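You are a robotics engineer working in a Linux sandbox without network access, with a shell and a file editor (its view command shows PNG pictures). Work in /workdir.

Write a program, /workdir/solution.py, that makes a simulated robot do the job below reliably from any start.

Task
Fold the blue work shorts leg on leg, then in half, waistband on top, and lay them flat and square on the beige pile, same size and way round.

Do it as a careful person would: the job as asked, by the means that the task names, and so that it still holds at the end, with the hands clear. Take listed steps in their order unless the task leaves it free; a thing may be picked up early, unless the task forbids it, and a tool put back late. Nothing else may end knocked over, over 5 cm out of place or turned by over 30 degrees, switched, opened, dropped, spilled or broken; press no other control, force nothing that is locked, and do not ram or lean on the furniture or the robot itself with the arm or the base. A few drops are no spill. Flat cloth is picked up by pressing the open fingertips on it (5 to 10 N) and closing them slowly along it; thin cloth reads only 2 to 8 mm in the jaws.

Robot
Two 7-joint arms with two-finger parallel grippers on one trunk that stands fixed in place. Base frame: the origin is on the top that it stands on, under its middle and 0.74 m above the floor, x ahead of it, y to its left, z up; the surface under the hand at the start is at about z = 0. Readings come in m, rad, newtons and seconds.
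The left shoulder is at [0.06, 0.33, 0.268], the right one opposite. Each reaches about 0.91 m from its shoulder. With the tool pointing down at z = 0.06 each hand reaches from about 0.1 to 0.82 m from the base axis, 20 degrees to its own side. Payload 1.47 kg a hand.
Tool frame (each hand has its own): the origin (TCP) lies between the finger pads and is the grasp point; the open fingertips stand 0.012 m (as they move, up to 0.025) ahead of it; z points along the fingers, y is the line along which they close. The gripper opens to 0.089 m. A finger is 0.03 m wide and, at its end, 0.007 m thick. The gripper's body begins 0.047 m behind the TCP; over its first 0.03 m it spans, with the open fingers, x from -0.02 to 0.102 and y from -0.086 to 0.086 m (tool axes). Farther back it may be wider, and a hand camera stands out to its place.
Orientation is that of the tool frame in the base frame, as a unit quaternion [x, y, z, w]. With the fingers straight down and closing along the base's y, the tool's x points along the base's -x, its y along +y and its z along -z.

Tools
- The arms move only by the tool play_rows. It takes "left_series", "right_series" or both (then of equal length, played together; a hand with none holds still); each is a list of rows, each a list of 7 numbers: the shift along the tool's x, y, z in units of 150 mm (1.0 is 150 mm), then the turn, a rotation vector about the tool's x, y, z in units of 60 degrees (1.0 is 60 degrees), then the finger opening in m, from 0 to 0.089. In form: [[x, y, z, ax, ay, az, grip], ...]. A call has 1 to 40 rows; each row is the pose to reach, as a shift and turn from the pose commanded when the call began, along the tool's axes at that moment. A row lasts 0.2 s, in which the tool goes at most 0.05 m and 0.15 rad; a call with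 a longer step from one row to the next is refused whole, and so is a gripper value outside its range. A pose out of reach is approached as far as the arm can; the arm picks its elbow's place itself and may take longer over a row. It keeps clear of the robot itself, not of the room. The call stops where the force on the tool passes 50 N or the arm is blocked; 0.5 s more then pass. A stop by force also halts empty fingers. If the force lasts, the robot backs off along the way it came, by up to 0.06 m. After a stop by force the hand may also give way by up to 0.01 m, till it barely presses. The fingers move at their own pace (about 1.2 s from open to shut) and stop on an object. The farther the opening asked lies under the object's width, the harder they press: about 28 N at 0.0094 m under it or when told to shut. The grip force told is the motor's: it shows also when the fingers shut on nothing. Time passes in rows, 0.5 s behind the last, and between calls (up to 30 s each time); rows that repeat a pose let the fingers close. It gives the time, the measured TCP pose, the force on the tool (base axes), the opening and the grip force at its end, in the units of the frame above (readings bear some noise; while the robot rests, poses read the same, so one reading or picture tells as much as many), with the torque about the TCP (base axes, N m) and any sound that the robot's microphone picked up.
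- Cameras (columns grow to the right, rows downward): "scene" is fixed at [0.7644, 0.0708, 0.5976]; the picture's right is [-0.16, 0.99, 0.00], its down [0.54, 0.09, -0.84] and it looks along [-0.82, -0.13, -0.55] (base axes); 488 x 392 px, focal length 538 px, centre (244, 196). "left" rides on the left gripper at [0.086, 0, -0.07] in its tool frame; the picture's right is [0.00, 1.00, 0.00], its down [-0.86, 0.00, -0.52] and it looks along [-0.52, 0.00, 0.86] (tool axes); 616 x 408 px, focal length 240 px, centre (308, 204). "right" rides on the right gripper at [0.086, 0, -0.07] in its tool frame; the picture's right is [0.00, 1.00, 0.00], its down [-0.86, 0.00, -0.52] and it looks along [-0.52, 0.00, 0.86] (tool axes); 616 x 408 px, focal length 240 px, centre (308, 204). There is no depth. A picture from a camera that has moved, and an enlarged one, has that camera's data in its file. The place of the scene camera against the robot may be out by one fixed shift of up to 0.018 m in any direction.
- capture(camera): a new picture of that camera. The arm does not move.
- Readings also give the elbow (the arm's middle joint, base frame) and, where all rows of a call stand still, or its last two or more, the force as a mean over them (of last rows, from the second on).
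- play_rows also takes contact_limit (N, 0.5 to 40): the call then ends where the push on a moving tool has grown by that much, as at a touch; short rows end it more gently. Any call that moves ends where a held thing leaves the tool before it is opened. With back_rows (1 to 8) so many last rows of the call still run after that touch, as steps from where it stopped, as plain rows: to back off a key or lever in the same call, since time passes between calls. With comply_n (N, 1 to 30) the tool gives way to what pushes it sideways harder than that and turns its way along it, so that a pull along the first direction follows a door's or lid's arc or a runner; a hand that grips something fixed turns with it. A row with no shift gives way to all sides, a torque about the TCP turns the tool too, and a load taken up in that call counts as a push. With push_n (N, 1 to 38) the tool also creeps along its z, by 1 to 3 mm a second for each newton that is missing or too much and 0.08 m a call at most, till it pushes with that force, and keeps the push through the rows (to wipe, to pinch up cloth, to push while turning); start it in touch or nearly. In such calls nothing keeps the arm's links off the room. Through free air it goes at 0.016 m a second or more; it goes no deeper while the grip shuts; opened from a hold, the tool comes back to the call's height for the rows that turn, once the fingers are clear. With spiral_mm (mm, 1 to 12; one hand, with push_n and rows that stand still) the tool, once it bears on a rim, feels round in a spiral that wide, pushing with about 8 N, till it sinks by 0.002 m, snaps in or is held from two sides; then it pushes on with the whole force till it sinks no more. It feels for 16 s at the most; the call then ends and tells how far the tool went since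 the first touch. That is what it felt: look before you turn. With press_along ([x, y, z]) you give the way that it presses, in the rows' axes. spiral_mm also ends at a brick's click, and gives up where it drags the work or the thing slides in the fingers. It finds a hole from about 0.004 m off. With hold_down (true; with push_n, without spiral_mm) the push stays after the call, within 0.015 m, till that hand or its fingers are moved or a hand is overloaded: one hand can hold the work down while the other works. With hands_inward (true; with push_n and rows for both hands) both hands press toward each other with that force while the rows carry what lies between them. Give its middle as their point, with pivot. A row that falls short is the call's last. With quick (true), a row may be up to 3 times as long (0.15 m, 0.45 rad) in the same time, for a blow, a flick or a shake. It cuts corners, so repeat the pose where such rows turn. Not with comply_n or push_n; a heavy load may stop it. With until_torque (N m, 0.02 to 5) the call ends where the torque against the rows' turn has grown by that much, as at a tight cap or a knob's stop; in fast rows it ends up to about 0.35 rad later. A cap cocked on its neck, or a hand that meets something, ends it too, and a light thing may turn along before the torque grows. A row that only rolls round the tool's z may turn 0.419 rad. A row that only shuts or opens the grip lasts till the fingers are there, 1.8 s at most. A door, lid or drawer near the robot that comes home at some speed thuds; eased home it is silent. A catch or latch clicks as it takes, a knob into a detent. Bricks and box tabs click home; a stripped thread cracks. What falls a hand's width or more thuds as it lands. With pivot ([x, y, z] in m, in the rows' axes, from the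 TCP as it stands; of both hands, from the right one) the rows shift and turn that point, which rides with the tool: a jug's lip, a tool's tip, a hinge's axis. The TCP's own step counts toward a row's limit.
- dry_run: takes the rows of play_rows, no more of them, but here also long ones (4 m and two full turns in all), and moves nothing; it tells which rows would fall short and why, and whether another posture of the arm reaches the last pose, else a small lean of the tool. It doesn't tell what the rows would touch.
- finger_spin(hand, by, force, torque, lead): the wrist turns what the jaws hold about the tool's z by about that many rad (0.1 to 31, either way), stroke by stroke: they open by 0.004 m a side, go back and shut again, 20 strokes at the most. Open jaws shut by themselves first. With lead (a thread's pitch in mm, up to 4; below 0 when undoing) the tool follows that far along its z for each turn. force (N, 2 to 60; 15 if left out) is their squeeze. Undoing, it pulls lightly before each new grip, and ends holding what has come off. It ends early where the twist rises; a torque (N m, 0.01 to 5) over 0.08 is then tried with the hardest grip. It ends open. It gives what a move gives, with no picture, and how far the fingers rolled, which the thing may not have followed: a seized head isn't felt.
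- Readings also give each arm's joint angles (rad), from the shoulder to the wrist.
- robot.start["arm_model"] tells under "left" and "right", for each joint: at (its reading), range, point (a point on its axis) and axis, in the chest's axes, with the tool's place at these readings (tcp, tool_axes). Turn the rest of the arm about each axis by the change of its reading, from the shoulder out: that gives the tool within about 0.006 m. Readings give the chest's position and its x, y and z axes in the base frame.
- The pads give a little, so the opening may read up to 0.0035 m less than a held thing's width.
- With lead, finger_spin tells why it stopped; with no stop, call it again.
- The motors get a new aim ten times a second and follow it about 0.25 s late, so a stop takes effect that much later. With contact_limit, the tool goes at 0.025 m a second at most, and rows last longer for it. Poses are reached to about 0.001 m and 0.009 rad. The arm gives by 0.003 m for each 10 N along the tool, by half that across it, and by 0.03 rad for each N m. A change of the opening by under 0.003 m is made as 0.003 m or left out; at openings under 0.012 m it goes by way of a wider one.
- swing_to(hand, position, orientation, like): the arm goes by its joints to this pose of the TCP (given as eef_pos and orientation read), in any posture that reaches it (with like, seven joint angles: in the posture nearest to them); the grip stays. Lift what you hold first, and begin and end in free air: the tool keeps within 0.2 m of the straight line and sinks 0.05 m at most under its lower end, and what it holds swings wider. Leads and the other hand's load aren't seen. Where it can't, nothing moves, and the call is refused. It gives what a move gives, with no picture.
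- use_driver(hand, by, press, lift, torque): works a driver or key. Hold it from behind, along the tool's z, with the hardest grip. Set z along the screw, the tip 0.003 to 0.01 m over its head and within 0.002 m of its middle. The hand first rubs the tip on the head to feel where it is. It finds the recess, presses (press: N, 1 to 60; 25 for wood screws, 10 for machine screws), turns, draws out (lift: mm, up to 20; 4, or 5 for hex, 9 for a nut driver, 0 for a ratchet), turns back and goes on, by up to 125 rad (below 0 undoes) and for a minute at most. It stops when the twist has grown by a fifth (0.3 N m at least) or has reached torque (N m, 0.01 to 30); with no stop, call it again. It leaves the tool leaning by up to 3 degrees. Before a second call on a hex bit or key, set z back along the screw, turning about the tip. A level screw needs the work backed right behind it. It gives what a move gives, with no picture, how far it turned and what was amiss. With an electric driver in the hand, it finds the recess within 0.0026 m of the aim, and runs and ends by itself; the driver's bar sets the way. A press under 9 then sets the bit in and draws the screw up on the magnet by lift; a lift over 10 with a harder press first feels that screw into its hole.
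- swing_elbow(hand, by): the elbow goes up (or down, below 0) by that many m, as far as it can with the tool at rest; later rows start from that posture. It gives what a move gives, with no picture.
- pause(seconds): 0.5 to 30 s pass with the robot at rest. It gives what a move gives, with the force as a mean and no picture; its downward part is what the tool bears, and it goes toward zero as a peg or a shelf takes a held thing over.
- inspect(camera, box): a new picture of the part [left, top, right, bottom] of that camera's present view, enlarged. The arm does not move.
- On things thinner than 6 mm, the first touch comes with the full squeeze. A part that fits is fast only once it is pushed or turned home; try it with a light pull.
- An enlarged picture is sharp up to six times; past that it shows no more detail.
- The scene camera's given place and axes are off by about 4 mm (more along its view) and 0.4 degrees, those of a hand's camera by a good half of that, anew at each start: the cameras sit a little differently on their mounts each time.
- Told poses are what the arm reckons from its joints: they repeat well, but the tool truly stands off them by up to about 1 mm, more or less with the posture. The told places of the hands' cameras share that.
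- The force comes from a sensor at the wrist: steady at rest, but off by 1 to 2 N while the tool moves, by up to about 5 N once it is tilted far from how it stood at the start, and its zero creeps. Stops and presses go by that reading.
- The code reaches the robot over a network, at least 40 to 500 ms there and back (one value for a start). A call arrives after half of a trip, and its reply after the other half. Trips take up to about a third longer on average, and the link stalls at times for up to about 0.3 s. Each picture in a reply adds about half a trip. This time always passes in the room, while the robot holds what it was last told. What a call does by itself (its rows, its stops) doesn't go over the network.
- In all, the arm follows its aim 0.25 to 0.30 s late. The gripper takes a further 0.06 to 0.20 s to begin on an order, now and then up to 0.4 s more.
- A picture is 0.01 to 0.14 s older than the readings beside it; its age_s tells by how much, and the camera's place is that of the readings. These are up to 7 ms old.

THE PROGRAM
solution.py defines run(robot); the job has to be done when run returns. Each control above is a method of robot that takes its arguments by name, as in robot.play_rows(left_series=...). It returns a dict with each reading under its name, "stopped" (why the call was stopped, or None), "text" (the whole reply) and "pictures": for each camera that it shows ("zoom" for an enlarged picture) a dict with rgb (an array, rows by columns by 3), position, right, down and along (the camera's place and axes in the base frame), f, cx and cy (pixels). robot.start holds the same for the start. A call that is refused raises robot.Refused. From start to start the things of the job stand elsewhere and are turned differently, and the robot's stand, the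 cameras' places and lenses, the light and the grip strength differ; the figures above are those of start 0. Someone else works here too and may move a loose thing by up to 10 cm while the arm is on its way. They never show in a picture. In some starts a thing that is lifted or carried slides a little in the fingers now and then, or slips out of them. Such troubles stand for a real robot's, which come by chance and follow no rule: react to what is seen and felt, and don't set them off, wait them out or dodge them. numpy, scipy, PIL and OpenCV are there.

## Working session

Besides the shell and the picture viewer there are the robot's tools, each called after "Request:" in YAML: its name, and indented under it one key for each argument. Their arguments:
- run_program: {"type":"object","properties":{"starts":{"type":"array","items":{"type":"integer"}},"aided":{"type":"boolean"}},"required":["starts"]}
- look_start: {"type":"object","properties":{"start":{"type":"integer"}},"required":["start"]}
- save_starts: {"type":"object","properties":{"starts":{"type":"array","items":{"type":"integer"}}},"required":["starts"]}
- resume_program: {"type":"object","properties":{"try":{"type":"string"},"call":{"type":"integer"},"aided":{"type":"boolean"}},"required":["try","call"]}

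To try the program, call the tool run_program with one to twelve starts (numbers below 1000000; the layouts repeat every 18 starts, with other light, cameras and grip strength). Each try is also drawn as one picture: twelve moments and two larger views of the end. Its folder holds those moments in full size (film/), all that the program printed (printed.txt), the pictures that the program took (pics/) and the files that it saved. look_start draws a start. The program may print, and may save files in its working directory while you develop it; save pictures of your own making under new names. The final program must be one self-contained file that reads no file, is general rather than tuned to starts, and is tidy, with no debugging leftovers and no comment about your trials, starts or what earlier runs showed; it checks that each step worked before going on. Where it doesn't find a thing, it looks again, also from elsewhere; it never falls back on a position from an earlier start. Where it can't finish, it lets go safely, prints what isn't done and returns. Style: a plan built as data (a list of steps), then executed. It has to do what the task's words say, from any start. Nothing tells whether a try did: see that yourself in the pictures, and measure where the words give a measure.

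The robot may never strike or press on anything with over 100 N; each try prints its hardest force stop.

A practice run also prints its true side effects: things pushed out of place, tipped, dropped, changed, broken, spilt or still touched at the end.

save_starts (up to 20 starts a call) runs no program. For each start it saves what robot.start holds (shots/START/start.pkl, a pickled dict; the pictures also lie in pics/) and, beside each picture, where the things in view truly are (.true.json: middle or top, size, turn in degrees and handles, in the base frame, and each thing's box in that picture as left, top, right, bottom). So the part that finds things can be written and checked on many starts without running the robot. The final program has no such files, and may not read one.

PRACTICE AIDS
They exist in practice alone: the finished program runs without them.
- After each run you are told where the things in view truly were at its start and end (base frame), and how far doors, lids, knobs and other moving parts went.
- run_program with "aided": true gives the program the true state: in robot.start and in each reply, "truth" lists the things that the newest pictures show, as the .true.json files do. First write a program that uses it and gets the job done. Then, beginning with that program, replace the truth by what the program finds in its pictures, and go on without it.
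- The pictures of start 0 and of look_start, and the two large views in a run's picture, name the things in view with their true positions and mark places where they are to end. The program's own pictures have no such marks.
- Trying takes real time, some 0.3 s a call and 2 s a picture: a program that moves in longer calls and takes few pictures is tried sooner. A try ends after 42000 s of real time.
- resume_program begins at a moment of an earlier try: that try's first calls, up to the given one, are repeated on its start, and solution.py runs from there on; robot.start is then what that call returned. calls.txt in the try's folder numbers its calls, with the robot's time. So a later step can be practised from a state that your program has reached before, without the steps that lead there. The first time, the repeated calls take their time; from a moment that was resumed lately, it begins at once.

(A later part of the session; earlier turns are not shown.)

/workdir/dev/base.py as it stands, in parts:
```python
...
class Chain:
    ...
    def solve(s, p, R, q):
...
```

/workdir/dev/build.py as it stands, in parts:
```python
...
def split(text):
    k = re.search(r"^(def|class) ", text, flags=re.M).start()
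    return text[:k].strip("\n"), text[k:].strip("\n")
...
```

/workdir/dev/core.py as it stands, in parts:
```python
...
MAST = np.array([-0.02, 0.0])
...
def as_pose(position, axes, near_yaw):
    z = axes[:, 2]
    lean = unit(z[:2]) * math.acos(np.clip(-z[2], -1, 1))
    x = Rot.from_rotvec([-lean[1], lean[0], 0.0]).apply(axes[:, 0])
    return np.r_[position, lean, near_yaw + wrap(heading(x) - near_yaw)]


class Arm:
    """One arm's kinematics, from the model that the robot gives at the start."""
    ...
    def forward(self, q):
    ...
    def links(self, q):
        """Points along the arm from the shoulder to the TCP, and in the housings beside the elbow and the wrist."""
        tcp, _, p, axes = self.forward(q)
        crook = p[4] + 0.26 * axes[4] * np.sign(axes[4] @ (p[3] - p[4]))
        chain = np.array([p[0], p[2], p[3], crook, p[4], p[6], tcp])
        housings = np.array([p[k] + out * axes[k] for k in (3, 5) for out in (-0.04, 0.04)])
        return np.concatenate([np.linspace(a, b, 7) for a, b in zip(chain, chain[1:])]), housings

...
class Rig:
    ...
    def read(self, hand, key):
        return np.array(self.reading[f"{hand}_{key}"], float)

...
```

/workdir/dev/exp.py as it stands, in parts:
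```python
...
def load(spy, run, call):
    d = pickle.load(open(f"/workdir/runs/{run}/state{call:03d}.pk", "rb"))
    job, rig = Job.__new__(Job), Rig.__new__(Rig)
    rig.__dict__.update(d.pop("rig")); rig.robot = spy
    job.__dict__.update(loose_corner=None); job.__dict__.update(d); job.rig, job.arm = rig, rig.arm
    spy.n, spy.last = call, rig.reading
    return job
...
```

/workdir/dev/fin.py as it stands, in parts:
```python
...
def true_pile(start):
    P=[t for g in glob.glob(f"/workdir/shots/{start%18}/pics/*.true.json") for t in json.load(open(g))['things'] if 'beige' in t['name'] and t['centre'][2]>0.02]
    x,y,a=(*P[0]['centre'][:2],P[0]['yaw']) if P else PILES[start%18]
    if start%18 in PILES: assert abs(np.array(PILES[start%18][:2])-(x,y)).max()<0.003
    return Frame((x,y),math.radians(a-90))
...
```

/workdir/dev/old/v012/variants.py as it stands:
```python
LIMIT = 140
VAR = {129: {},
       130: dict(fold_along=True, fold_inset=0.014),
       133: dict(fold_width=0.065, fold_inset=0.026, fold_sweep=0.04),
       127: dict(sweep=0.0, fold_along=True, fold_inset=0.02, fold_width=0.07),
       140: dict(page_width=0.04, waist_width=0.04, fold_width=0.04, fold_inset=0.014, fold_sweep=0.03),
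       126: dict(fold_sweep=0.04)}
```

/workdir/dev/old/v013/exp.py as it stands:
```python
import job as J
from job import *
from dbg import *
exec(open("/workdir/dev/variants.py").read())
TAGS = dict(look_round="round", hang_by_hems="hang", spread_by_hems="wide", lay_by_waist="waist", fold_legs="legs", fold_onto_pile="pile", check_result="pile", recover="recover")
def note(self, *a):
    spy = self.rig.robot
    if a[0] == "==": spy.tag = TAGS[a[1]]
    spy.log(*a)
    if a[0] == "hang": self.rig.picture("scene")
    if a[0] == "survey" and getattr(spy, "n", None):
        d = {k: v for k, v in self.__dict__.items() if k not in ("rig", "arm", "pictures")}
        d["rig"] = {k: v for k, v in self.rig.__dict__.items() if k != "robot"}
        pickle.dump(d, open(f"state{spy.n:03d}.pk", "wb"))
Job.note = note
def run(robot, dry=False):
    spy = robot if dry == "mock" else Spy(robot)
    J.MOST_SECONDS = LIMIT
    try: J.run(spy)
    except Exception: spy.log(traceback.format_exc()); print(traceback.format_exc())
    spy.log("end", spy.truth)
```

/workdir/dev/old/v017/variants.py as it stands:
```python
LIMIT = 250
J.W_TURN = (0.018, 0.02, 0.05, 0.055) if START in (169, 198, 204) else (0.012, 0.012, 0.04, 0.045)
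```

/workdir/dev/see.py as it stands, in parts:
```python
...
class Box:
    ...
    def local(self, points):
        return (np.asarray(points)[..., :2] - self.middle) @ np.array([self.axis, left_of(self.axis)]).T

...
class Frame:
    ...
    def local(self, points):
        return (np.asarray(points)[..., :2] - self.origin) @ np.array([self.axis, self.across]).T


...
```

View /tmp/m.png

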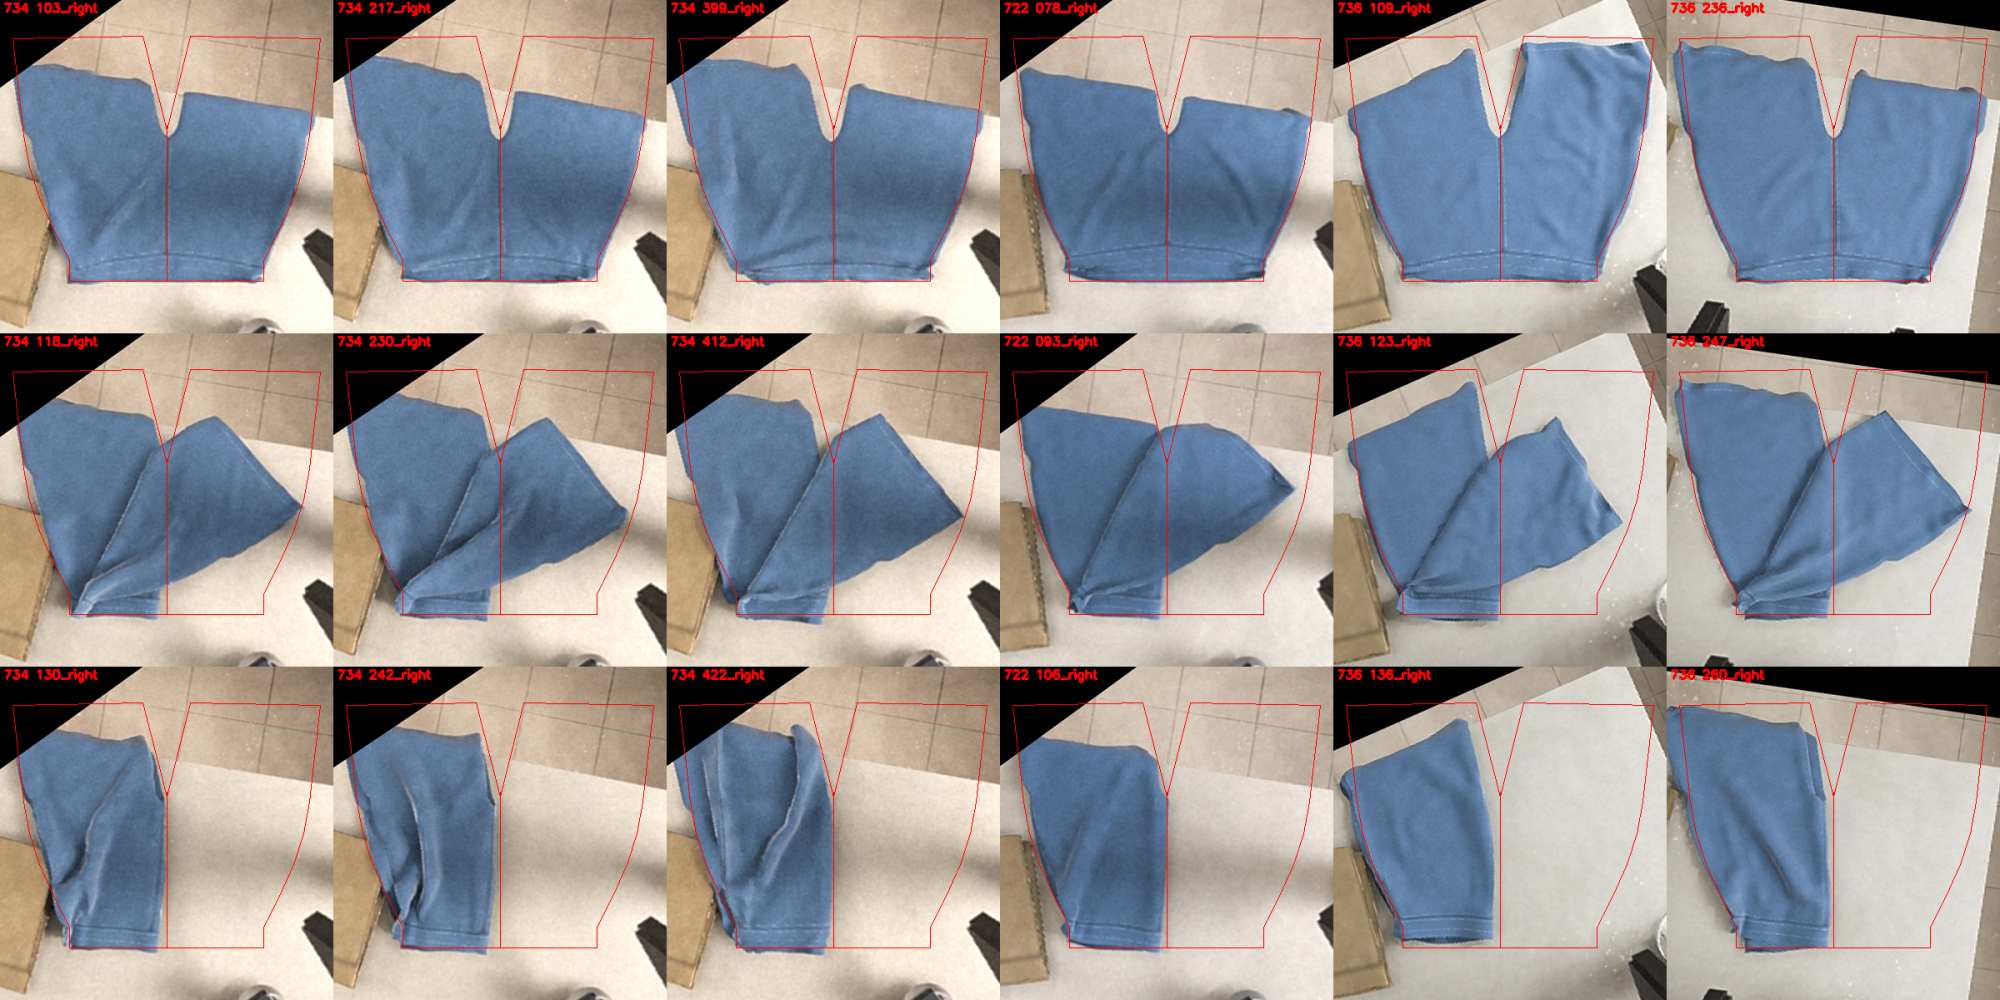

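```bash
cd /workdir; cat dev/exp.py; cat dev/queue/540_lean.py.done; cat dev/mockrun.py | head -120; cat runs/025_start734/printed.txt | head -12; sed -n 95,130p runs/025_start734/calls.txt | tr '\n' ';'
```

```text
import job as J
from job import *
from dbg import *
import glob, time
RESUME = None
exec(open("/workdir/dev/variants.py").read())
TAGS = dict(look_round="round", hang_by_hems="hang", spread_by_hems="wide", lay_by_waist="waist", fold_legs="legs", fold_onto_pile="pile", check_result="pile", recover="recover")
def note(self, *a):
    spy = self.rig.robot
    if a[0] == "==": spy.tag = TAGS.get(a[1], a[1])
    spy.log(*a)
    if a[0] == "hang": self.rig.picture("scene")
    if a[0] == "survey" and getattr(spy, "n", None):
        d = {k: v for k, v in self.__dict__.items() if k not in ("rig", "arm", "pictures")}
        d["rig"] = {k: v for k, v in self.rig.__dict__.items() if k != "robot"}
        pickle.dump(d, open(f"state{spy.n:03d}.pk", "wb"))
Job.note = note
def load(spy, run, call):
    d = pickle.load(open(f"/workdir/runs/{run}/state{call:03d}.pk", "rb"))
    job, rig = Job.__new__(Job), Rig.__new__(Rig)
    rig.__dict__.update(d.pop("rig")); rig.robot = spy
    job.__dict__.update(loose_corner=None); job.__dict__.update(d); job.rig, job.arm = rig, rig.arm
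    spy.n, spy.last = call, rig.reading
    return job
KEEP = {}
_check = Job.check_result
def check_result(self):
    _check(self)
    if not PAT or not hasattr(self.rig.robot, "n"): return
    try:
        rig, h = self.rig, self.near
        rig.robot.tag = "pat"; rig.grip[h] = 0.07
        for w in (0.06, 0.225):
            p, yaw = self.closing(h, self.pile.at((FOLD - 0.025, w)), self.pile.across)
            rig.move({h: [self.arm[h].pose([*p, 0.15], yaw, True), self.arm[h].pose([*p, 0.085], yaw, True)]}, 0.2)
            rig.play({h: [rig.where(h)] * 8}, {h: [0.07] * 8}, push_n=8)
            rig.move({h: [self.arm[h].pose([*p, 0.13], yaw, True)]}, 0.1)
        self.survey(self.spot)
    except Exception: self.note(traceback.format_exc())
J.PLAN[-1] = (J.PLAN[-1][0], check_result)
def run(robot, dry=False):
    if dry != "mock" and "t" not in robot.start: robot.start["t"] = 0
    spy = robot if dry == "mock" else Spy(robot)
    J.MOST_SECONDS = LIMIT; t0 = time.time()
    try:
        for f in sorted(glob.glob(f"/workdir/dev/queue/{START}_*.py")) if dry != "mock" else ():
            try: os.rename(f, f + ".done")
            except OSError: continue
            text = open(f + ".done").read(); spy.log("trial", f, time.ctime(), "\n" + text)
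            exec(text, dict(globals(), spy=spy)); break
        else: J.run(spy)
    except Exception: spy.log(traceback.format_exc()); print(traceback.format_exc())
    spy.log("end", time.ctime(), time.time() - t0, spy.truth)
job = Job(spy); job.look_round(); rig = job.rig; pile = job.pile
line = FOLD - 0.006; grips = np.array([0.02, 0.23]); half = np.ptp(grips) / 2
there = handed(pile.at((0.0, grips.mean())), pile.angle); top = PILE_TOP + TIPS
job.turns = {h: (math.pi if START % 18 == 0 else 0.0) for h in HANDS}
def dry(goal, tag):
    series = {}
    for h, p in goal.items():
        base = rig.where(h); axes = matrix(base); series[h + "_series"] = []
        for k in (0.33, 0.67, 1.0):
            q = base + k * (p - base)
            series[h + "_series"].append([*map(float, axes.T @ (q[:3] - base[:3]) / 0.15), *map(float, Rot.from_matrix(axes.T @ matrix(q)).as_rotvec() / math.radians(60)), 0.0])
    r = spy.robot.dry_run(**series); spy.log("DRY", tag, r["text"][:330].replace("\n", " | "))
def leant(pair, amount, mode):
    out = {}
    for h, p in pair.items():
        p = p.copy(); to = job.arm[OTHER[h]].shoulder[:2] - p[:2]
        if np.linalg.norm(to) < 0.26: p[3:5] += amount * (unit(to) if mode == 0 else np.array([-1.0, 0.0]))
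        out[h] = p
    return out
rig.grip = {h: 0.0 for h in HANDS}
rig.swing_both({h: p for h, p in sorted(job.pair(there, 0.1, half, 0.36).items(), key=lambda i: i[0] != job.near)})
spy.log("at", {h: rig.where(h) for h in HANDS})
for lean in (0.0, 0.1, 0.2, 0.3): dry(leant(job.pair(there, -0.035, half, top + line + 0.03), lean, 0), f"first lean {lean}")
rig.move({h: [p] for h, p in job.pair(there, FOLD - 0.09, half, top + 0.08).items()}, 0.2)
for extra in (0.0, 0.02):
    for mode in (0, 1):
        for lean in (0.0, 0.1, 0.2, 0.3, 0.4): dry(leant(job.pair(there, FOLD - 0.03 + extra, half, top + 0.018), lean, mode), f"last extra {extra} mode {mode} lean {lean}")
"""runs exp.py on the kinematic stand-in, with ideal outcomes"""
import sys, glob, json, pickle
sys.path.insert(0, "/workdir/dev"); sys.path.insert(0, "/tmp")
import exp, job as J
from exp import *
from kin import Mock
from t2 import report
TABLES = {0: (0.29, -0.175, 0), 1: (0.25, 0.11, 0), 16: (0.25, 0.11, 0), 2: (0.265, 0.115, -45), 14: (0.265, 0.115, -45), 7: (0.2, -0.13, 0), 11: (0.2, -0.13, 0), 4: (0.25, 0.015, 0), 5: (0.25, 0.015, 0), 10: (0.25, 0.015, 0), 12: (0.25, 0.015, 0)}
def setup(layout):
    m = Mock(layout); m.last = {"t": 0}; m.truth = None
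    m.log = lambda *a: (print("   ", *a) if a[0] in ("round", "place", "TROUBLE") or "Traceback" in str(a[0]) else None)
    th = [t for f in glob.glob(f"/workdir/shots/{layout}/pics/*.true.json") for t in json.load(open(f))["things"]]
    pile = ([t for t in th if "beige" in t["name"] and t["centre"][2] > 0.02] + [dict(centre=[0.365, 0.359], yaw=95)])[0]; heap = ([t for t in th if "blue" in t["name"]] + [dict(centre=[0.33, -0.11])])[0]
    x, y, a = TABLES.get(layout, (0.25, -0.085, 0))
    J.table_tone = lambda p: (0, 150); J.roughness = lambda *k: 0.0
    J.find_table = lambda *k: Box([x, y], toward(math.radians(a)), [0.7, 1.1])
    table = J.find_table()
    Rig.picture = lambda s, c: None
    def paint(P):
        im = np.zeros(GRID.shape[:2], np.uint8); cv2.fillPoly(im, [((P - GRID[0, 0]) / CELL)[:, ::-1].astype(np.int32)], 1); return (im > 0) & (table.inside(GRID) > 0.004)
    ang = math.radians(pile["yaw"] - 90); PF = Frame(Frame(pile["centre"][:2], ang).at((-0.135, -0.154)), ang)
    J.pile_mask = lambda *k: paint(PF.at(FOLDED)) & (m.tag != "pile")
    state = {"n": 0}
    place = Job.__dict__.get("place0") or Job.place; Job.place0 = place
    def pl(s, *k): state["frame"] = place(s, *k); state["job"] = s; return state["frame"]
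    Job.place = pl
    def shape():
        t = m.tag
        if t in ("round", "recover"): return np.array(heap["centre"][:2]) + [[0.1, 0.1], [0.1, -0.1], [-0.1, -0.1], [-0.1, 0.1]]
        f = state["frame"]
        if t == "wide": return f.at(np.r_[[0.36, 0] - SEAM[:6] * [1, -1], [(0, 0.32), (0.07, 0), (0, -0.32)], [0.36, 0] - SEAM[5::-1]])
        if t == "waist": return f.at(FLAT - [0.018, 0])
        if t == "pile": return PF.at(FOLDED)
        f = state["job"].shorts; state["n"] += 1
        if state["n"] == 1: return f.at(np.r_[FLAT[:9], [(0.44, -0.1), (0.25, -0.25), (0.12, 0.0), (0, 0)]])
        return f.at(np.r_[FLAT[:9], [(0, 0)]])
    J.cloth_mask = lambda *k: paint(shape())
    def find_tip(s, hand, height=0.33):
        top = s.rig.where(OTHER[hand]); axis = top[:2]; tip = np.r_[axis + [0.04, 0.04], top[2] - (0.66 if state.setdefault("tips", []).append(1) or len(state["tips"]) > int(__import__("os").environ.get("N", 1)) else 0.55)]
        for shift in (0.19, -0.06): s.rig.move({hand: [s.side_pose(hand, [axis[0] + shift, axis[1] + 0.25 * SIDE[hand], height], 1.25)]}, 0.4)
        s.rig.move({hand: [s.side_pose(hand, [tip[0], axis[1] + 0.25 * SIDE[hand], tip[2] + 0.02], 1.4), s.side_pose(hand, tip + [0.0, 0.14 * SIDE[hand], 0.0])]}, 0.3)
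        return tip
    Job.find_tip = find_tip
    Job.tension = lambda s, f: 3.0 * (s.span() > (0.63 if m.tag == "wide" else 0.34))
    return m
def detail(m):
    import os
    h = os.environ.get("H")
    if not h: return
    arm = Arm(m.start, h); last = None
    for tag, t, q, err in m.trace[::int(os.environ.get("S", 3))]:
        if h not in err or tag not in os.environ.get("T", tag): continue
        tcp, tool, P, A = arm.forward(q[h]); L = arm.links(q[h]); hi = L[L[:, 2] > 0.535]
        print(f"{tag} {t:5.1f} tcp{np.round(tcp,2)} el{np.round(P[3],2)} wr{np.round(P[4],2)} y{(hi[:,1]*SIDE[h]).max() if len(hi) else 0:5.2f} sw{arm.swivel(q[h]):5.2f} q{np.round(q[h],1)} e{err[h][0]:.3f}")
if __name__ == "__main__":
    for layout in map(int, sys.argv[1:]):
        print("LAYOUT", layout); m = setup(layout); exp.START = layout + 18; exp.run(m, "mock"); report(m); detail(m); print(getattr(m, "swings", []))
0 s: find the pile and the shorts
19 s: unfold the shorts in the air
72 s: spread them with the waistband flat
103 s: lay them flat by the waistband
trouble: the hips do not lie at their full width
145 s: lay them flat by the waistband
188 s: fold leg on leg
trouble: the legs do not lie on each other
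249 s: unfold the shorts in the air
302 s: spread them with the waistband flat
333 s: lay them flat by the waistband
trouble: the hips do not lie at their full width
95 231.8 s play_rows;96 238.5 s play_rows;97 240.3 s play_rows;98 241.9 s play_rows;99 244.1 s play_rows;100 246.6 s swing_to;101 246.8 s capture;102 247.2 s capture;103 249.2 s play_rows;104 249.5 s capture;105 249.9 s capture;106 252.0 s swing_to;107 254.2 s swing_to;108 255.4 s play_rows;109 256.8 s play_rows;110 260.9 s play_rows;111 265.4 s play_rows;112 267.8 s play_rows;113 268.0 s capture;114 270.6 s play_rows;115 270.8 s capture;116 272.7 s play_rows;117 272.9 s capture;118 276.4 s play_rows;119 279.0 s play_rows;120 284.6 s play_rows;121 286.8 s play_rows;122 288.2 s play_rows;123 288.5 s capture;124 291.1 s play_rows;125 291.4 s capture;126 293.5 s play_rows;127 293.8 s capture;128 295.8 s play_rows;129 302.4 s play_rows;130 308.8 s play_rows;
```

```bash
cd /workdir; cat dev/variants.py; wc -l dev/trials.py; head -70 dev/trials.py; ls dev/old runs | head -80 | tr '\n' ' '; cat dev/dbg.py
```

```text
LIMIT=700; PAT=False
38 dev/trials.py
from exp import *
def final(self, width=(0.045, 0.045), outside=0.008, force=8, pin=1.0, tilt=0.04, line=0.262, edges=None, stroke=0.0):
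    self.note("==", "pile")
    shorts, pile, rig = self.shorts, self.pile, self.rig
    local = shorts.local(GRID[self.mask])
    if edges is None: edges = np.percentile(local[abs(local[:, 0] - line) < 0.015, 1], [0.5, 99.5])
    self.note("edges", edges)
    fold, seam = self.mover, OTHER[self.mover]
    self.scoop({fold: (shorts.at((line, edges[0])), shorts.across), seam: (shorts.at((line, edges[1])), -shorts.across)}, width[0], outside, force, pin, tilt)
    for h in HANDS: rig.picture(h)
    mid = shorts.local((rig.where("left")[:2] + rig.where("right")[:2]) / 2)
    here, there, half = handed(shorts.at(mid), shorts.angle), handed(pile.at((0.0, mid[1] - edges[0] + 0.005)), pile.angle), self.span() / 2
    self.keep_turns()
    top = PILE_TOP + TIPS
    self.move_pairs([self.pair(here, 0.0, half, top + line + 0.04)], 0.15)
    self.note("hang", self.tension(here))
    half = self.stretch(here, 0.0, half, top + line + 0.04, half + 0.025)
    self.move_pairs([self.pair(there, -0.025, half, top + line + 0.03)], 0.15)
    self.note("hang", self.tension(there))
    way = ((0.02, line - 0.03), (FOLD - 0.055, 0.06), (FOLD - 0.015, 0.018))
    self.move_pairs([self.pair(there, along, half, top + height) for along, height in way], 0.12)
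    self.note("hang")
    self.release(HANDS)
    self.check_result()
def probe(self, line, width, force, inset=0.025, fold=True):
    shorts, rig = self.shorts, self.rig
    local = shorts.local(GRID[self.mask])
    edges = np.percentile(local[abs(local[:, 0] - line) < 0.015, 1], [0.5, 99.5]) + [0.02, -inset]
    self.note("probe", line, width, force, inset, edges)
    here, half = handed(shorts.at((line, edges.mean())), shorts.angle), np.ptp(edges) / 2
    spots = {h: (here.at((0.0, s * half)), heading(here.across)) for h, s in SIDE.items() if fold or h == "left"}
    self.pinch(spots, width, 0.008, force)
    low = {h: rig.where(h) for h in spots}
    rig.move({h: [p + [0, 0, 0.1, 0, 0, 0]] for h, p in low.items()}, 0.15)
    self.note("hang", {h: 1000 * rig.read(h, "width") for h in spots})
    rig.move({h: [p + [0, 0, 0.012, 0, 0, 0]] for h, p in low.items()}, 0.2)
    self.release(spots, width)
    rig.move({h: [p + [0, 0, 0.08, 0, 0, 0]] for h, p in low.items()}, 0.3)
dev/old: exp010.py v011 v012 v013 v016 v017 v019 v020 v021 v023 v025  runs: 003_start3 004_start3 005_start3 006_start0 006_start14 006_start3 007_start3 008_start0 008_start1 008_start10 008_start11 008_start14 008_start2 008_start4 008_start5 008_start6 008_start7 008_start8 008_start9 009_start1 009_start10 009_start16 009_start3 009_start4 009_start5 010_start1 010_start19 010_start37 010_start55 010_start73 010_start91 011_start110 011_start21 011_start43 011_start55 011_start76 011_start90 012_start126 012_start127 012_start129 012_start130 012_start133 012_start140 013_start144 013_start146 013_start147 013_start148 013_start151 013_start160 014_start127 015_start127 016_start162 016_start164 016_start165 016_start166 016_start169 016_start178 018_start169 018_start198 018_start203 018_start204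 018_start206 018_start209 019_start187 019_start191 019_start207 """logging wrapper for practice runs"""
import os, pickle, sys, json, traceback
import numpy as np, cv2
START = int(os.getcwd().split("start")[-1].split("_")[0]) if "start" in os.getcwd() else -1
np.set_printoptions(precision=3, suppress=True, linewidth=220)
class Spy:
    def __init__(s, robot):
        s.robot, s.start, s.Refused = robot, robot.start, robot.Refused
        s.truth = robot.start.get("truth"); s.n = 0; s.tag = ""; s.last = robot.start; s.f = open("log.txt", "w")
    def log(s, *a):
        print(f"[{s.n} t{s.last['t']}]", *a, file=s.f, flush=True)
    def blue(s):
        b = [t for t in s.truth or [] if "blue" in t["name"]]
        return b[0] if b else None
    def __getattr__(s, name):
        fn = getattr(s.robot, name)
        def call(**kw):
            s.n += 1
            r = fn(**kw)
            if r.get("truth") and name in ("capture", "inspect"): s.truth = r["truth"]
            if "t" in r:
                s.last = r
                hs = [h for h in ("left", "right") if h + "_series" in kw or kw.get("hand") == h]
                rows = len(kw.get("left_series") or kw.get("right_series") or [])
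                s.log("  .", name, rows or kw.get("by", ""), *(f"{h[0]} p{np.array(r[h+'_eef_pos'])} F{r[h+'_wrist_force']} w{r[h+'_width']} q{np.round(r[h+'_joint angles'],2)}" for h in hs), r["stopped"] or "")
                odd = [l for l in r["text"].split("\n") if ":" not in l[:24] or "sound" in l[:24]]
                if odd: s.log("  ..", " | ".join(odd)[:400])
            for cam, p in (r.get("pictures") or {}).items():
                n = f"s{s.n:03d}_{cam}_{s.tag}"
                cv2.imwrite(n + ".png", np.ascontiguousarray(np.asarray(p["rgb"])[..., ::-1]))
                pickle.dump(dict(p, truth=r.get("truth"), last={k: v for k, v in s.last.items() if k not in ("pictures", "text")}), open(n + ".pkl", "wb"))
                b = s.blue() if r.get("truth") else None
                s.log("pic", n, b and {k: b[k] for k in ("own_corners", "neck", "lies_open", "top_z")})
            return r
        return call
```

```bash
cd /workdir; ls runs | tail -60 | tr '\n' ' '; echo; f=$(ls runs/02[0-2]*/log.txt runs/019*/log.txt 2>/dev/null | head -1); echo $f; grep -n -A40 "== fold_legs" $f | cut -c1-230 | head -75; grep -h "pic.*legs" runs/01[6-9]*/log.txt | grep -o "top_z': [0-9.]*" | sort | uniq -c | sort -k3 | tr '\n' ' '
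```

```text
016_start166 016_start169 016_start178 018_start169 018_start198 018_start203 018_start204 018_start206 018_start209 019_start187 019_start191 019_start207 019_start208 019_start210 019_start211 020_start217 020_start223 020_start228 020_start230 020_start231 020_start233 021_start360 021_start361 021_start362 021_start365 021_start366 021_start367 021_start368 021_start369 021_start370 021_start372 021_start376 021_start377 022_start360 023_start540 023_start542 023_start543 023_start544 023_start546 023_start547 023_start548 023_start550 023_start551 023_start553 023_start554 023_start555 024_start361 024_start540 025_start720 025_start721 025_start722 025_start723 025_start725 025_start726 025_start729 025_start732 025_start734 025_start736 025_start737 025_start738 
runs/019_start187/log.txt
152:[73 t140.7] == fold_legs
153-[73 t140.7] corner [ 0.009 -0.178]
154-[73 t140.7] corner [0.02  0.187]
155-[74 t143.5]   . play_rows 6 r p[ 0.176 -0.441  0.1  ] F[0.3, -0.1, -0.4] w0.0506 q[-0.23 -0.82 -0.6   2.98 -0.41  1.22  0.35] 
156-[74 t143.5]   .. right joints allow a turn about the tool's z of: [4.189, -4.189]
157-[75 t145.0]   . play_rows 3 r p[ 0.181 -0.442  0.033] F[0.3, -0.1, 0.2] w0.0506 q[-0.09 -0.38 -0.77  2.97 -0.35  0.87  0.26] 
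158-[75 t145.0]   .. right joints allow a turn about the tool's z of: [2.967, -3.84]
159-[76 t149.0]   . play_rows 8 r p[ 0.182 -0.442  0.03 ] F[1.4, 0.9, 6.7] w0.0109 q[-0.08 -0.36 -0.77  2.97 -0.35  0.86  0.26] 
160-[76 t149.0]   .. right joints allow a turn about the tool's z of: [2.967, -3.84]
161-[76 t149.0] pinch {'right': (array([ 0.182, -0.442,  0.03 ]), array([1.4, 0.9, 6.7]), np.float64(10.9))}
162-[77 t153.6]   . play_rows 19 r p[ 0.195 -0.137  0.042] F[0.8, -0.3, 0.2] w0.0099 q[ 0.74 -0.33  0.26  2.98  0.17  0.58  0.11] 
163-[77 t153.6]   .. right joints allow a turn about the tool's z of: [3.316, -4.014]
164-[78 t155.0]   . play_rows 1 r p[ 0.195 -0.137  0.042] F[0.3, 0.0, -0.4] w0.0499 q[ 0.74 -0.33  0.26  2.98  0.17  0.58  0.11] 
165-[78 t155.0]   .. right joints allow a turn about the tool's z of: [3.316, -4.014]
166-[79 t156.3]   . play_rows 3 r p[ 0.163 -0.101  0.042] F[0.6, -0.2, -0.4] w0.0506 q[ 0.84 -0.32  0.38  2.98  0.24  0.51  0.27] 
167-[79 t156.3]   .. right joints allow a turn about the tool's z of: [3.142, -4.189]
168-[80 t157.8]   . play_rows 4 r p[ 0.261 -0.102  0.14 ] F[0.1, 0.1, -0.7] w0.0499 q[ 0.68 -0.46  0.17  2.74  0.11  0.85  0.03] 
169-[80 t157.8]   .. right joints allow a turn about the tool's z of: [3.84, -4.014]
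170-[81 t160.0]   . swing_to  r p[ 0.286 -0.284  0.589] F[0.1, 0.5, -0.5] w0.0499 q[ 0.28 -0.64  0.    1.55 -0.08  1.96  0.25] 
171-[82 t160.0] pic s082_right_legs {'own_corners': [[0.342, -0.53, 0.015], [0.566, -0.006, -0.072], [0.177, -0.091, 0.017], [0.231, -0.076, 0.035]], 'neck': [0.155, -0.233, 0.025], 'lies_open': 0.61, 'top_z': 0.047}
172-[83 t160.0] pic s083_left_legs {'own_corners': [[0.342, -0.53, 0.015], [0.566, -0.006, -0.072], [0.177, -0.091, 0.017], [0.231, -0.076, 0.035]], 'neck': [0.155, -0.233, 0.025], 'lies_open': 0.61, 'top_z': 0.047}
173-[83 t160.0] survey 0.136625 [ 0.233 -0.021] 0.2585041431652044 0.0038227989554477037
174-[83 t160.0] hem [ 0.182 -0.243] [0.465 0.285] [0.267 0.25 ]
175-[84 t162.5]   . swing_to  l p[0.42  0.278 0.199] F[0.1, -0.1, -0.1] w0.0496 q[-1.03 -0.67  1.03  2.41  0.61  1.19 -0.51] 
176-[85 t164.8]   . play_rows 7 r p[ 0.339 -0.507  0.099] F[0.6, -0.2, -0.5] w0.0499 q[ 0.26 -0.37 -0.87  2.7  -0.42  0.73 -0.18] 
177-[85 t164.8]   .. right joints allow a turn about the tool's z of: [3.491, -3.316]
178-[86 t166.0]   . play_rows 3 r p[ 0.338 -0.508  0.033] F[0.2, 0.2, -0.6] w0.0499 q[ 0.46 -0.04 -1.05  2.75 -0.08  0.42 -0.43] 
179-[86 t166.0]   .. right joints allow a turn about the tool's z of: [3.491, -3.316]
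180-[87 t174.5]   . play_rows 8 r p[ 0.341 -0.508  0.027] F[0.7, 0.7, 6.9] w0.0045 q[ 0.49  0.01 -1.05  2.75  0.01  0.38 -0.5 ] 
181-[87 t174.5]   .. right joints allow a turn about the tool's z of: [4.363, -2.443]
182-[87 t174.5] pinch {'right': (array([ 0.341, -0.508,  0.027]), array([0.7, 0.7, 6.9]), np.float64(4.5))}
183-[88 t181.0]   . play_rows 29 r p[ 0.593 -0.022  0.042] F[0.1, -0.2, -0.2] w0.0045 q[ 0.59  0.72 -0.09  1.58  0.09  0.86  1.26] 
184-[88 t181.0]   .. right joints allow a turn about the tool's z of: [2.269, -4.887]
185-[89 t182.4]   . play_rows 1 r p[ 0.593 -0.022  0.042] F[0.5, 0.2, -0.5] w0.0499 q[ 0.59  0.72 -0.09  1.57  0.09  0.86  1.26] 
186-[89 t182.4]   .. right joints allow a turn about the tool's z of: [2.269, -4.887]
187-[90 t183.5]   . play_rows 2 r p[0.618 0.002 0.042] F[0.2, -0.3, -0.8] w0.0506 q[ 0.61  0.83 -0.09  1.37  0.08  0.94  1.29] 
188-[90 t183.5]   .. right joints allow a turn about the tool's z of: [2.094, -4.712]
189-[91 t184.9]   . play_rows 3 r p[0.618 0.002 0.14 ] F[0.1, 0.0, -0.4] w0.0506 q[ 0.6   0.7  -0.1   1.3   0.07  1.14  1.29] 
190-[91 t184.9]   .. right joints allow a turn about the tool's z of: [1.92, -4.712]
191-[92 t186.8]   . swing_to  l p[0.316 0.125 0.383] F[0.0, 0.6, -0.5] w0.0496 q[-0.05 -0.78  0.51  2.2   0.27  1.44  0.37] 
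192-[93 t189.4]   . swing_to  r p[ 0.286 -0.284  0.589] F[0.4, -0.2, -0.3] w0.0499 q[ 0.28 -0.64  0.01  1.55 -0.08  1.96  0.25] 
--
342:[163 t325.3] == fold_legs
343-[163 t325.3] corner [ 0.015 -0.187]
344-[163 t325.3] corner [0.013 0.178]
345-[164 t328.2]   . play_rows 6 r p[ 0.188 -0.457  0.1  ] F[0.9, 0.0, -0.4] w0.0499 q[-0.24 -0.8  -0.61  2.97 -0.44  1.16  0.36] 
346-[164 t328.2]   .. right joints allow a turn about the tool's z of: [4.189, -4.189]
347-[165 t329.4]   . play_rows 3 r p[ 0.189 -0.458  0.032] F[0.8, -0.2, -0.3] w0.0499 q[-0.11 -0.39 -0.78  2.97 -0.39  0.82  0.28] 
348-[165 t329.4]   .. right joints allow a turn about the tool's z of: [2.967, -3.84]
349-[166 t337.9]   . play_rows 8 r p[ 0.189 -0.457  0.029] F[1.6, 0.4, 6.0] w0.0067 q[-0.11 -0.37 -0.79  2.97 -0.39  0.8   0.27] 
350-[166 t337.9]   .. right joints allow a turn about the tool's z of: [2.967, -3.84]
351-[166 t337.9] pinch {'right': (array([ 0.189, -0.457,  0.029]), array([1.6, 0.4, 6. ]), np.float64(6.7))}
352-[167 t342.6]   . play_rows 20 r p[ 0.2   -0.141  0.041] F[1.0, 0.1, 1.0] w0.0064 q[ 0.73 -0.32  0.24  2.97  0.14  0.59  0.05] 
353-[167 t342.6]   .. right joints allow a turn about the tool's z of: [3.316, -4.014]
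354-[168 t344.3]   . play_rows 1 r p[ 0.2   -0.142  0.04 ] F[1.3, -0.4, -0.1] w0.0493 q[ 0.73 -0.31  0.24  2.97  0.14  0.59  0.05] 
355-[168 t344.3]   .. right joints allow a turn about the tool's z of: [3.316, -4.014]
356-[169 t345.7]   . play_rows 3 r p[ 0.166 -0.107  0.04 ] F[1.6, -0.8, -0.4] w0.0493 q[ 0.84 -0.32  0.35  2.98  0.22  0.52  0.2 ] 
357-[169 t345.7]   .. right joints allow a turn about the tool's z of: [3.142, -4.189]
358-[170 t347.4]   . play_rows 4 r p[ 0.261 -0.108  0.141] F[0.6, 0.3, -0.6] w0.0496 q[ 0.68 -0.48  0.16  2.76  0.1   0.86 -0.02] 
359-[170 t347.4]   .. right joints allow a turn about the tool's z of: [3.84, -4.014]
360-[171 t350.4]   . swing_to  r p[ 0.287 -0.287  0.589] F[0.8, 0.0, -0.3] w0.0496 q[ 0.27 -0.64  0.    1.55 -0.08  1.96  0.23] 
361-[172 t350.4] pic s172_right_legs {'own_corners': [[0.582, -0.024, -0.058], [0.315, -0.481, 0.024], [0.187, -0.074, 0.067], [0.159, -0.085, 0.018]], 'neck': [0.156, -0.185, 0.012], 'lies_open': 0.61, 'top_z': 0.067}
362-[173 t350.4] pic s173_left_legs {'own_corners': [[0.582, -0.024, -0.058], [0.315, -0.481, 0.024], [0.187, -0.074, 0.067], [0.159, -0.085, 0.018]], 'neck': [0.156, -0.185, 0.012], 'lies_open': 0.61, 'top_z': 0.067}
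363-[173 t350.4] survey 0.1359875 [ 0.232 -0.022] 0.2567015837075517 0.0038740531074775847
364-[173 t350.4] hem [ 0.162 -0.2  ] [0.465 0.281] [0.267 0.255]
365-[174 t353.1]   . swing_to  l p[0.419 0.273 0.2  ] F[0.4, -0.2, 0.0] w0.0499 q[-1.03 -0.68  1.03  2.41  0.62  1.2  -0.52] 
366-[175 t354.9]   . play_rows 6 r p[ 0.32  -0.467  0.1  ] F[0.4, -0.4, -0.6] w0.0496 q[ 0.18 -0.49 -0.73  2.81 -0.46  0.77 -0.14] 
367-[175 t354.9]   .. right joints allow a turn about the tool's z of: [4.363, -3.316]
368-[176 t356.2]   . play_rows 3 r p[ 0.32  -0.468  0.032] F[0.6, 0.1, -0.3] w0.0496 q[ 0.3  -0.18 -0.88  2.87 -0.35  0.41 -0.24] 
369-[176 t356.2]   .. right joints allow a turn about the tool's z of: [3.491, -3.316]
370-[177 t360.6]   . play_rows 8 r p[ 0.322 -0.467  0.027] F[0.7, 1.6, 6.0] w0.0038 q[ 0.32 -0.15 -0.88  2.87 -0.32  0.38 -0.26] 
371-[177 t360.6]   .. right joints allow a turn about the tool's z of: [3.491, -3.316]
372-[177 t360.6] pinch {'right': (array([ 0.322, -0.467,  0.027]), array([0.7, 1.6, 6. ]), np.float64(3.8))}
373-[178 t366.8]   . play_rows 27 r p[ 0.591 -0.028  0.041] F[0.1, -0.3, -0.5] w0.0038 q[ 0.55  0.69 -0.04  1.61  0.03  0.83  1.28] 
374-[178 t366.8]   .. right joints allow a turn about the tool's z of: [2.269, -4.887]
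      4 top_z': 0.03       4 top_z': 0.031       4 top_z': 0.032       4 top_z': 0.036       4 top_z': 0.037       4 top_z': 0.038       4 top_z': 0.039       4 top_z': 0.041       4 top_z': 0.042       4 top_z': 0.043       4 top_z': 0.044       4 top_z': 0.045       6 top_z': 0.046       6 top_z': 0.047       6 top_z': 0.049       2 top_z': 0.05       4 top_z': 0.052       2 top_z': 0.063       2 top_z': 0.067 
```

```bash
cd /workdir; cat dev/kin.py | head -80; python3 - <<'E'
import sys,pickle; sys.path.insert(0,'dev')
from job import *
np.set_printoptions(precision=2,suppress=True,linewidth=200)
st=pickle.load(open('shots/0/start.pkl','rb'))
a=Arm(st,'left'); print(a.range.T)
def sp(p,lean=1.35): return np.r_[p,0,-lean,math.pi/2]
for tip in ([0.343,-0.364,0.238],[0.343,-0.32,0.238],[0.40,-0.364,0.238],[0.45,-0.3,0.2],[0.343,-0.14,0.25]):
  for sw in (-0.3,-0.6,-0.9):
    q=np.array([-1.03,-0.67,1.03,2.41,0.61,1.19,-0.51]); t,R,_,_=a.forward(q); p0=as_pose(t,R,0); p1=sp(tip)
    for k in np.linspace(0,1,12): q,e=a.solve(q,p0+k*(p1-p0),sw)
    L,H=a.links(q); P=a.forward(q)[2]
    print(tip,sw,'err %.3f'%e,q,'mast %.3f'%np.linalg.norm(L[:,:2]-MAST,axis=1).min(),'elbow',P[3])
E
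```

```text
"""kinematic stand-in for the robot: least-norm tracking of rows"""
import sys, pickle, math
sys.path.insert(0, "/workdir/dev")
import numpy as np
from scipy.spatial.transform import Rotation as Rot
from base import Chain, HANDS
class Refused(Exception): pass
def track(ch, q, p, R, n=4):
    for it in range(n):
        pe, Re, P, A = ch.fk(q)
        e = np.r_[p - pe, 0.3 * Rot.from_matrix(R @ Re.T).as_rotvec()]
        J = np.r_[np.cross(A, pe - P).T, 0.3 * A.T]
        dq = J.T @ np.linalg.solve(J @ J.T + 1e-4 * np.eye(6), e)
        q = np.clip(q + dq * min(1, 0.2 / max(abs(dq).max(), 1e-9)), ch.range[:, 0], ch.range[:, 1])
        if np.linalg.norm(e) < 5e-4: break
    pe, Re, P, A = ch.fk(q)
    return q, np.linalg.norm(np.r_[p - pe, 0.3 * Rot.from_matrix(R @ Re.T).as_rotvec()])
class Mock:
    Refused = Refused
    def __init__(s, layout):
        s.start = pickle.load(open(f"/workdir/shots/{layout}/start.pkl", "rb"))
        s.ch = {h: Chain(s.start, h) for h in HANDS}
        s.q = {h: np.array(s.start[h + "_joint angles"]) for h in HANDS}
        s.w = {h: 0.089 for h in HANDS}
        s.t = 0; s.trace = []; s.tag = ""
    def reply(s):
        r = dict(stopped=None, text="", t=round(s.t, 1), pictures={})
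        for h in HANDS:
            p, R, P, A = s.ch[h].fk(s.q[h])
            r.update({h + "_eef_pos": list(p), h + "_orientation": list(Rot.from_matrix(R).as_quat()), h + "_wrist_force": [0, 0, 0], h + "_width": max(s.w[h], 0.007),
                      h + "_grip_force": 0, h + "_joint angles": list(s.q[h]), h + "_elbow": list(P[3])})
        return r
    def play_rows(s, left_series=None, right_series=None, quick=False, **kw):
        ser = {h: v for h, v in (("left", left_series), ("right", right_series)) if v}
        assert len({len(v) for v in ser.values()}) == 1
        n = len(next(iter(ser.values()))); assert 1 <= n <= 40
        base = {h: s.ch[h].fk(s.q[h])[:2] for h in ser}; prev = dict(base); k = 3 if quick else 1
        for i in range(n):
            err = {}
            for h, v in ser.items():
                p0, R0 = base[h]; r = np.array(v[i])
                p = p0 + R0 @ r[:3] * 0.15; R = R0 @ Rot.from_rotvec(r[3:6] * math.pi / 3).as_matrix()
                d = Rot.from_matrix(prev[h][1].T @ R).as_rotvec()
                if np.linalg.norm(p - prev[h][0]) > 0.05 * k or np.linalg.norm(d) > 0.15 * k: raise Refused(f"step too long {h} {i}")
                assert 0 <= r[6] <= 0.089
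                q0 = s.q[h]
                for f in (0.5, 1): s.q[h], e = track(s.ch[h], s.q[h], prev[h][0] + f * (p - prev[h][0]), prev[h][1] @ Rot.from_rotvec(f * d).as_matrix())
                err[h] = (e, abs(s.q[h] - q0).max())
                prev[h] = (p, R); s.w[h] = r[6]
            s.t += 0.2; s.trace.append((s.tag, s.t, dict(s.q), err))
        s.t += 0.8
        return s.reply()
    def swing_to(s, hand, position, orientation, like):
        q0 = s.q[hand]
        q, e = track(s.ch[hand], np.array(like), np.array(position), Rot.from_quat(orientation).as_matrix(), 30)
        for f in np.linspace(0.1, 1, 10):
            s.q[hand] = q0 + f * (q - q0); s.trace.append((s.tag, s.t, dict(s.q), {hand: (e, 0)}))
        s.t += 3
        return s.reply()
    def swing_elbow(s, hand, by):
        from core import Arm, as_pose
        a = Arm(s.start, hand); q = s.q[hand]; tcp, tool, P, A = a.forward(q); pose = as_pose(tcp, tool, 0); z = P[3, 2] + by
        sw = a.swivel(q); d = 0.02 * np.sign(sw) * (1 if by < 0 else -1)
        for i in range(100):
            sw += d; q = a.solve(q, pose, sw)[0]
            if (a.forward(q)[2][3, 2] - z) * by >= 0 or abs(sw) < 0.02: break
        s.q[hand] = q; s.t += 2; s.swings = getattr(s, "swings", []) + [(s.tag, round(by, 3))]
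        return s.reply()
    def pause(s, seconds): s.t += seconds; return s.reply()
[[-3.05 -2.02 -3.05 -0.05 -3.05 -1.66 -3.05]
 [ 3.05  2.06  3.05  3.16  3.05  3.11  3.05]]
[0.343, -0.364, 0.238] -0.3 err 0.000 [-1.61 -0.61  2.61  1.69  2.32  0.76  0.88] mast 0.160 elbow [0.1  0.13 0.48]
[0.343, -0.364, 0.238] -0.6 err 0.000 [-1.32 -0.77  2.21  1.72  2.42  0.92  1.05] mast 0.104 elbow [0.05 0.1  0.46]
[0.343, -0.364, 0.238] -0.9 err 0.000 [-1.16 -0.99  1.94  1.75  2.55  1.07  1.23] mast 0.057 elbow [0.   0.08 0.41]
[0.343, -0.32, 0.238] -0.3 err 0.000 [-1.54 -0.51  2.51  1.87  2.32  0.84  0.84] mast 0.166 elbow [0.09 0.15 0.5 ]
[0.343, -0.32, 0.238] -0.6 err 0.000 [-1.23 -0.71  2.1   1.9   2.42  1.01  1.01] mast 0.106 elbow [0.03 0.12 0.47]
[0.343, -0.32, 0.238] -0.9 err 0.000 [-1.08 -0.95  1.86  1.93  2.54  1.16  1.19] mast 0.056 elbow [-0.01  0.09  0.43]
[0.4, -0.364, 0.238] -0.3 err 0.000 [-1.77 -0.69  2.66  1.56  2.21  0.8   0.96] mast 0.186 elbow [0.13 0.12 0.46]
[0.4, -0.364, 0.238] -0.6 err 0.000 [-1.51 -0.83  2.28  1.59  2.35  0.96  1.1 ] mast 0.132 elbow [0.08 0.09 0.44]
[0.4, -0.364, 0.238] -0.9 err 0.000 [-1.34 -1.02  1.99  1.62  2.5   1.11  1.25] mast 0.088 elbow [0.05 0.06 0.4 ]
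[0.45, -0.3, 0.2] -0.3 err 0.000 [-1.89 -0.68  2.66  1.68  2.19  0.97  0.87] mast 0.208 elbow [0.15 0.13 0.47]
[0.45, -0.3, 0.2] -0.6 err 0.000 [-1.62 -0.83  2.27  1.71  2.34  1.15  1.01] mast 0.145 elbow [0.11 0.09 0.44]
[0.45, -0.3, 0.2] -0.9 err 0.000 [-1.45 -1.04  2.    1.74  2.51  1.3   1.16] mast 0.094 elbow [0.07 0.06 0.4 ]
[0.343, -0.14, 0.25] -0.3 err 0.000 [-0.74 -0.29  1.48  2.43  2.14  1.12  0.79] mast 0.218 elbow [0.04 0.24 0.55]
[0.343, -0.14, 0.25] -0.6 err 0.000 [-0.79 -0.58  1.47  2.46  2.24  1.34  0.93] mast 0.152 elbow [-0.01  0.18  0.52]
[0.343, -0.14, 0.25] -0.9 err 0.000 [-0.83 -0.88  1.46  2.49  2.37  1.55  1.09] mast 0.096 elbow [-0.05  0.13  0.46]
```

```bash
cd /workdir; cat > /tmp/cal.py <<'E'
import sys,glob,pickle,re,os; sys.path.insert(0,'/workdir/dev')
from see import *
from fin import true_pile
np.set_printoptions(precision=3,suppress=True,linewidth=220)
for d in sorted(glob.glob('/workdir/runs/01[2-9]*')+glob.glob('/workdir/runs/02[0-2]*')):
    if not os.path.exists(d+'/log.txt'): continue
    L=open(d+'/log.txt').read().split('\n'); start=int(d.split('start')[1]); info={}
    for l in L:
        m=re.match(r'\[(\d+) t[\d.]+\] (edges|hang|there|result|pinch) (.*)',l)
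        if not m: continue
        info[m[2]]=m[3]
        if m[2]=='result':
            fs=glob.glob(d+f'/s{int(m[1]):03d}_*.pkl')
            tr=pickle.load(open(fs[0],'rb'))['truth'] if fs else None
            b=[t for t in tr or [] if 'blue' in t['name']]
            out=''
            if b:
                F=true_pile(start); P=F.local(np.array(b[0]['corners']+b[0]['own_corners']))
                out=f"true s {np.array([P[:,0].min()+0.139,P[:,0].max()-0.139])} w {np.array([P[:,1].min()+0.1585,P[:,1].max()-0.1585])} top {b[0]['top_z']}"
            print(os.path.basename(d),'res',m[3][:34],out,'| T',info.get('hang','')[:5],info.get('there','')[:5],'edges',[round(float(x),3) for x in re.findall(r'-?\d\.\d+',info.get('edges',''))])
E
python3 /tmp/cal.py
```

```text
012_start127 res [ 0.011  0.273 -0.012  0.295] 0.07 true s [ 0.026 -0.007] w [-0.009 -0.017] top 0.073 | T -1.63  edges [0.011, 0.266]
012_start140 res [-0.018  0.278 -0.094  0.279] 0.08 true s [-0.033  0.003] w [-0.114 -0.023] top 0.081 | T 4.463  edges [0.005, 0.267]
016_start162 res [ 0.004  0.013 -0.01   0.004] true s [ 0.003 -0.01 ] w [-0.004 -0.001] top 0.083 | T 0.860 1.604 edges [0.0, 0.264, 0.262, 0.256, 0.256]
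016_start164 res [ 0.017  0.018 -0.005  0.012] true s [0.027 0.005] w [-0.002  0.012] top 0.069 | T 0.178 0.135 edges [0.007, 0.27, 0.254, 0.268, 0.268]
016_start165 res [ 0.016  0.016 -0.02   0.009] true s [ 0.024 -0.001] w [-0.018 -0.005] top 0.071 | T 0.378 0.340 edges [0.004, 0.267, 0.26, 0.264, 0.264]
016_start166 res [ 0.019  0.01  -0.003  0.011] true s [0.023 0.009] w [0.    0.016] top 0.074 | T 0.402 0.303 edges [0.007, 0.27, 0.257, 0.265, 0.265]
016_start178 res [ 0.012  0.018 -0.008  0.001] true s [0.02  0.006] w [-0.002 -0.009] top 0.073 | T 0.682 0.329 edges [0.012, 0.266, 0.261, 0.263, 0.263]
018_start169 res [-0.003 -0.002 -0.002 -0.011] true s [-0.    -0.019] w [ 0.005 -0.026] top 0.076 | T 1.206 1.101 edges [0.002, 0.262, 0.267, 0.257, 0.257]
018_start198 res [-0.016 -0.001 -0.004 -0.007] true s [-0.019 -0.019] w [ 0.007 -0.024] top 0.073 | T 4.643 4.393 edges [-0.001, 0.266, 0.267, 0.258, 0.258]
018_start203 res [-0.012  0.005  0.01  -0.01 ] true s [-0.009 -0.019] w [ 0.015 -0.029] top 0.08 | T 0.289 0.081 edges [0.014, 0.257, 0.267, 0.255, 0.255]
018_start204 res [-0.003  0.017 -0.005  0.014] true s [-0.     0.009] w [-0.004  0.011] top 0.091 | T 1.404 1.041 edges [0.027, 0.268, 0.26, 0.259, 0.259]
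018_start206 res [ 0.004  0.007 -0.007  0.004] true s [0.011 0.002] w [ 0.005 -0.026] top 0.076 | T 0.210 0.142 edges [0.002, 0.265, 0.29, 0.229, 0.229]
019_start187 res [-0.003  0.001 -0.005 -0.002] true s [ 0.    -0.006] w [ 0.008 -0.032] top 0.069 | T 0.826 0.238 edges [0.008, 0.27, 0.254, 0.244, 0.244]
019_start191 res [-0.015  0.002 -0.001 -0.021] true s [-0.012 -0.003] w [ 0.005 -0.038] top 0.077 | T 1.447 3.165 edges [0.02, 0.261, 0.267, 0.253, 0.253]
019_start208 res [-0.004 -0.     0.004  0.005] true s [ 0.    -0.015] w [0.011 0.001] top 0.075 | T 1.348 1.695 edges [0.002, 0.26, 0.267, 0.257, 0.257]
019_start211 res [-0.014 -0.001 -0.001 -0.011] true s [-0.013 -0.01 ] w [ 0.    -0.033] top 0.065 | T 1.852 1.420 edges [0.007, 0.277, 0.267, 0.261, 0.261]
020_start228 res [ 0.011  0.003 -0.009 -0.007] true s [ 0.016 -0.002] w [-0.002 -0.026] top 0.071 | T 3.071 4.832 edges [0.003, 0.267, 0.258, 0.243, 0.243]
020_start230 res [-0.006 -0.007 -0.005 -0.004] true s [ 0.003 -0.013] w [ 0.002 -0.012] top 0.07 | T 0.359 1.582 edges [0.005, 0.263, 0.267, 0.257, 0.257]
020_start231 res [ 0.005  0.007 -0.004 -0.014] true s [ 0.011 -0.002] w [ 0.001 -0.029] top 0.072 | T 0.452 1.385 edges [0.008, 0.268, 0.267, 0.252, 0.252]
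020_start233 res [-0.006 -0.002  0.002 -0.01 ] true s [-0.005 -0.011] w [ 0.012 -0.033] top 0.072 | T 3.668 3.807 edges [0.006, 0.262, 0.267, 0.258, 0.258]
```

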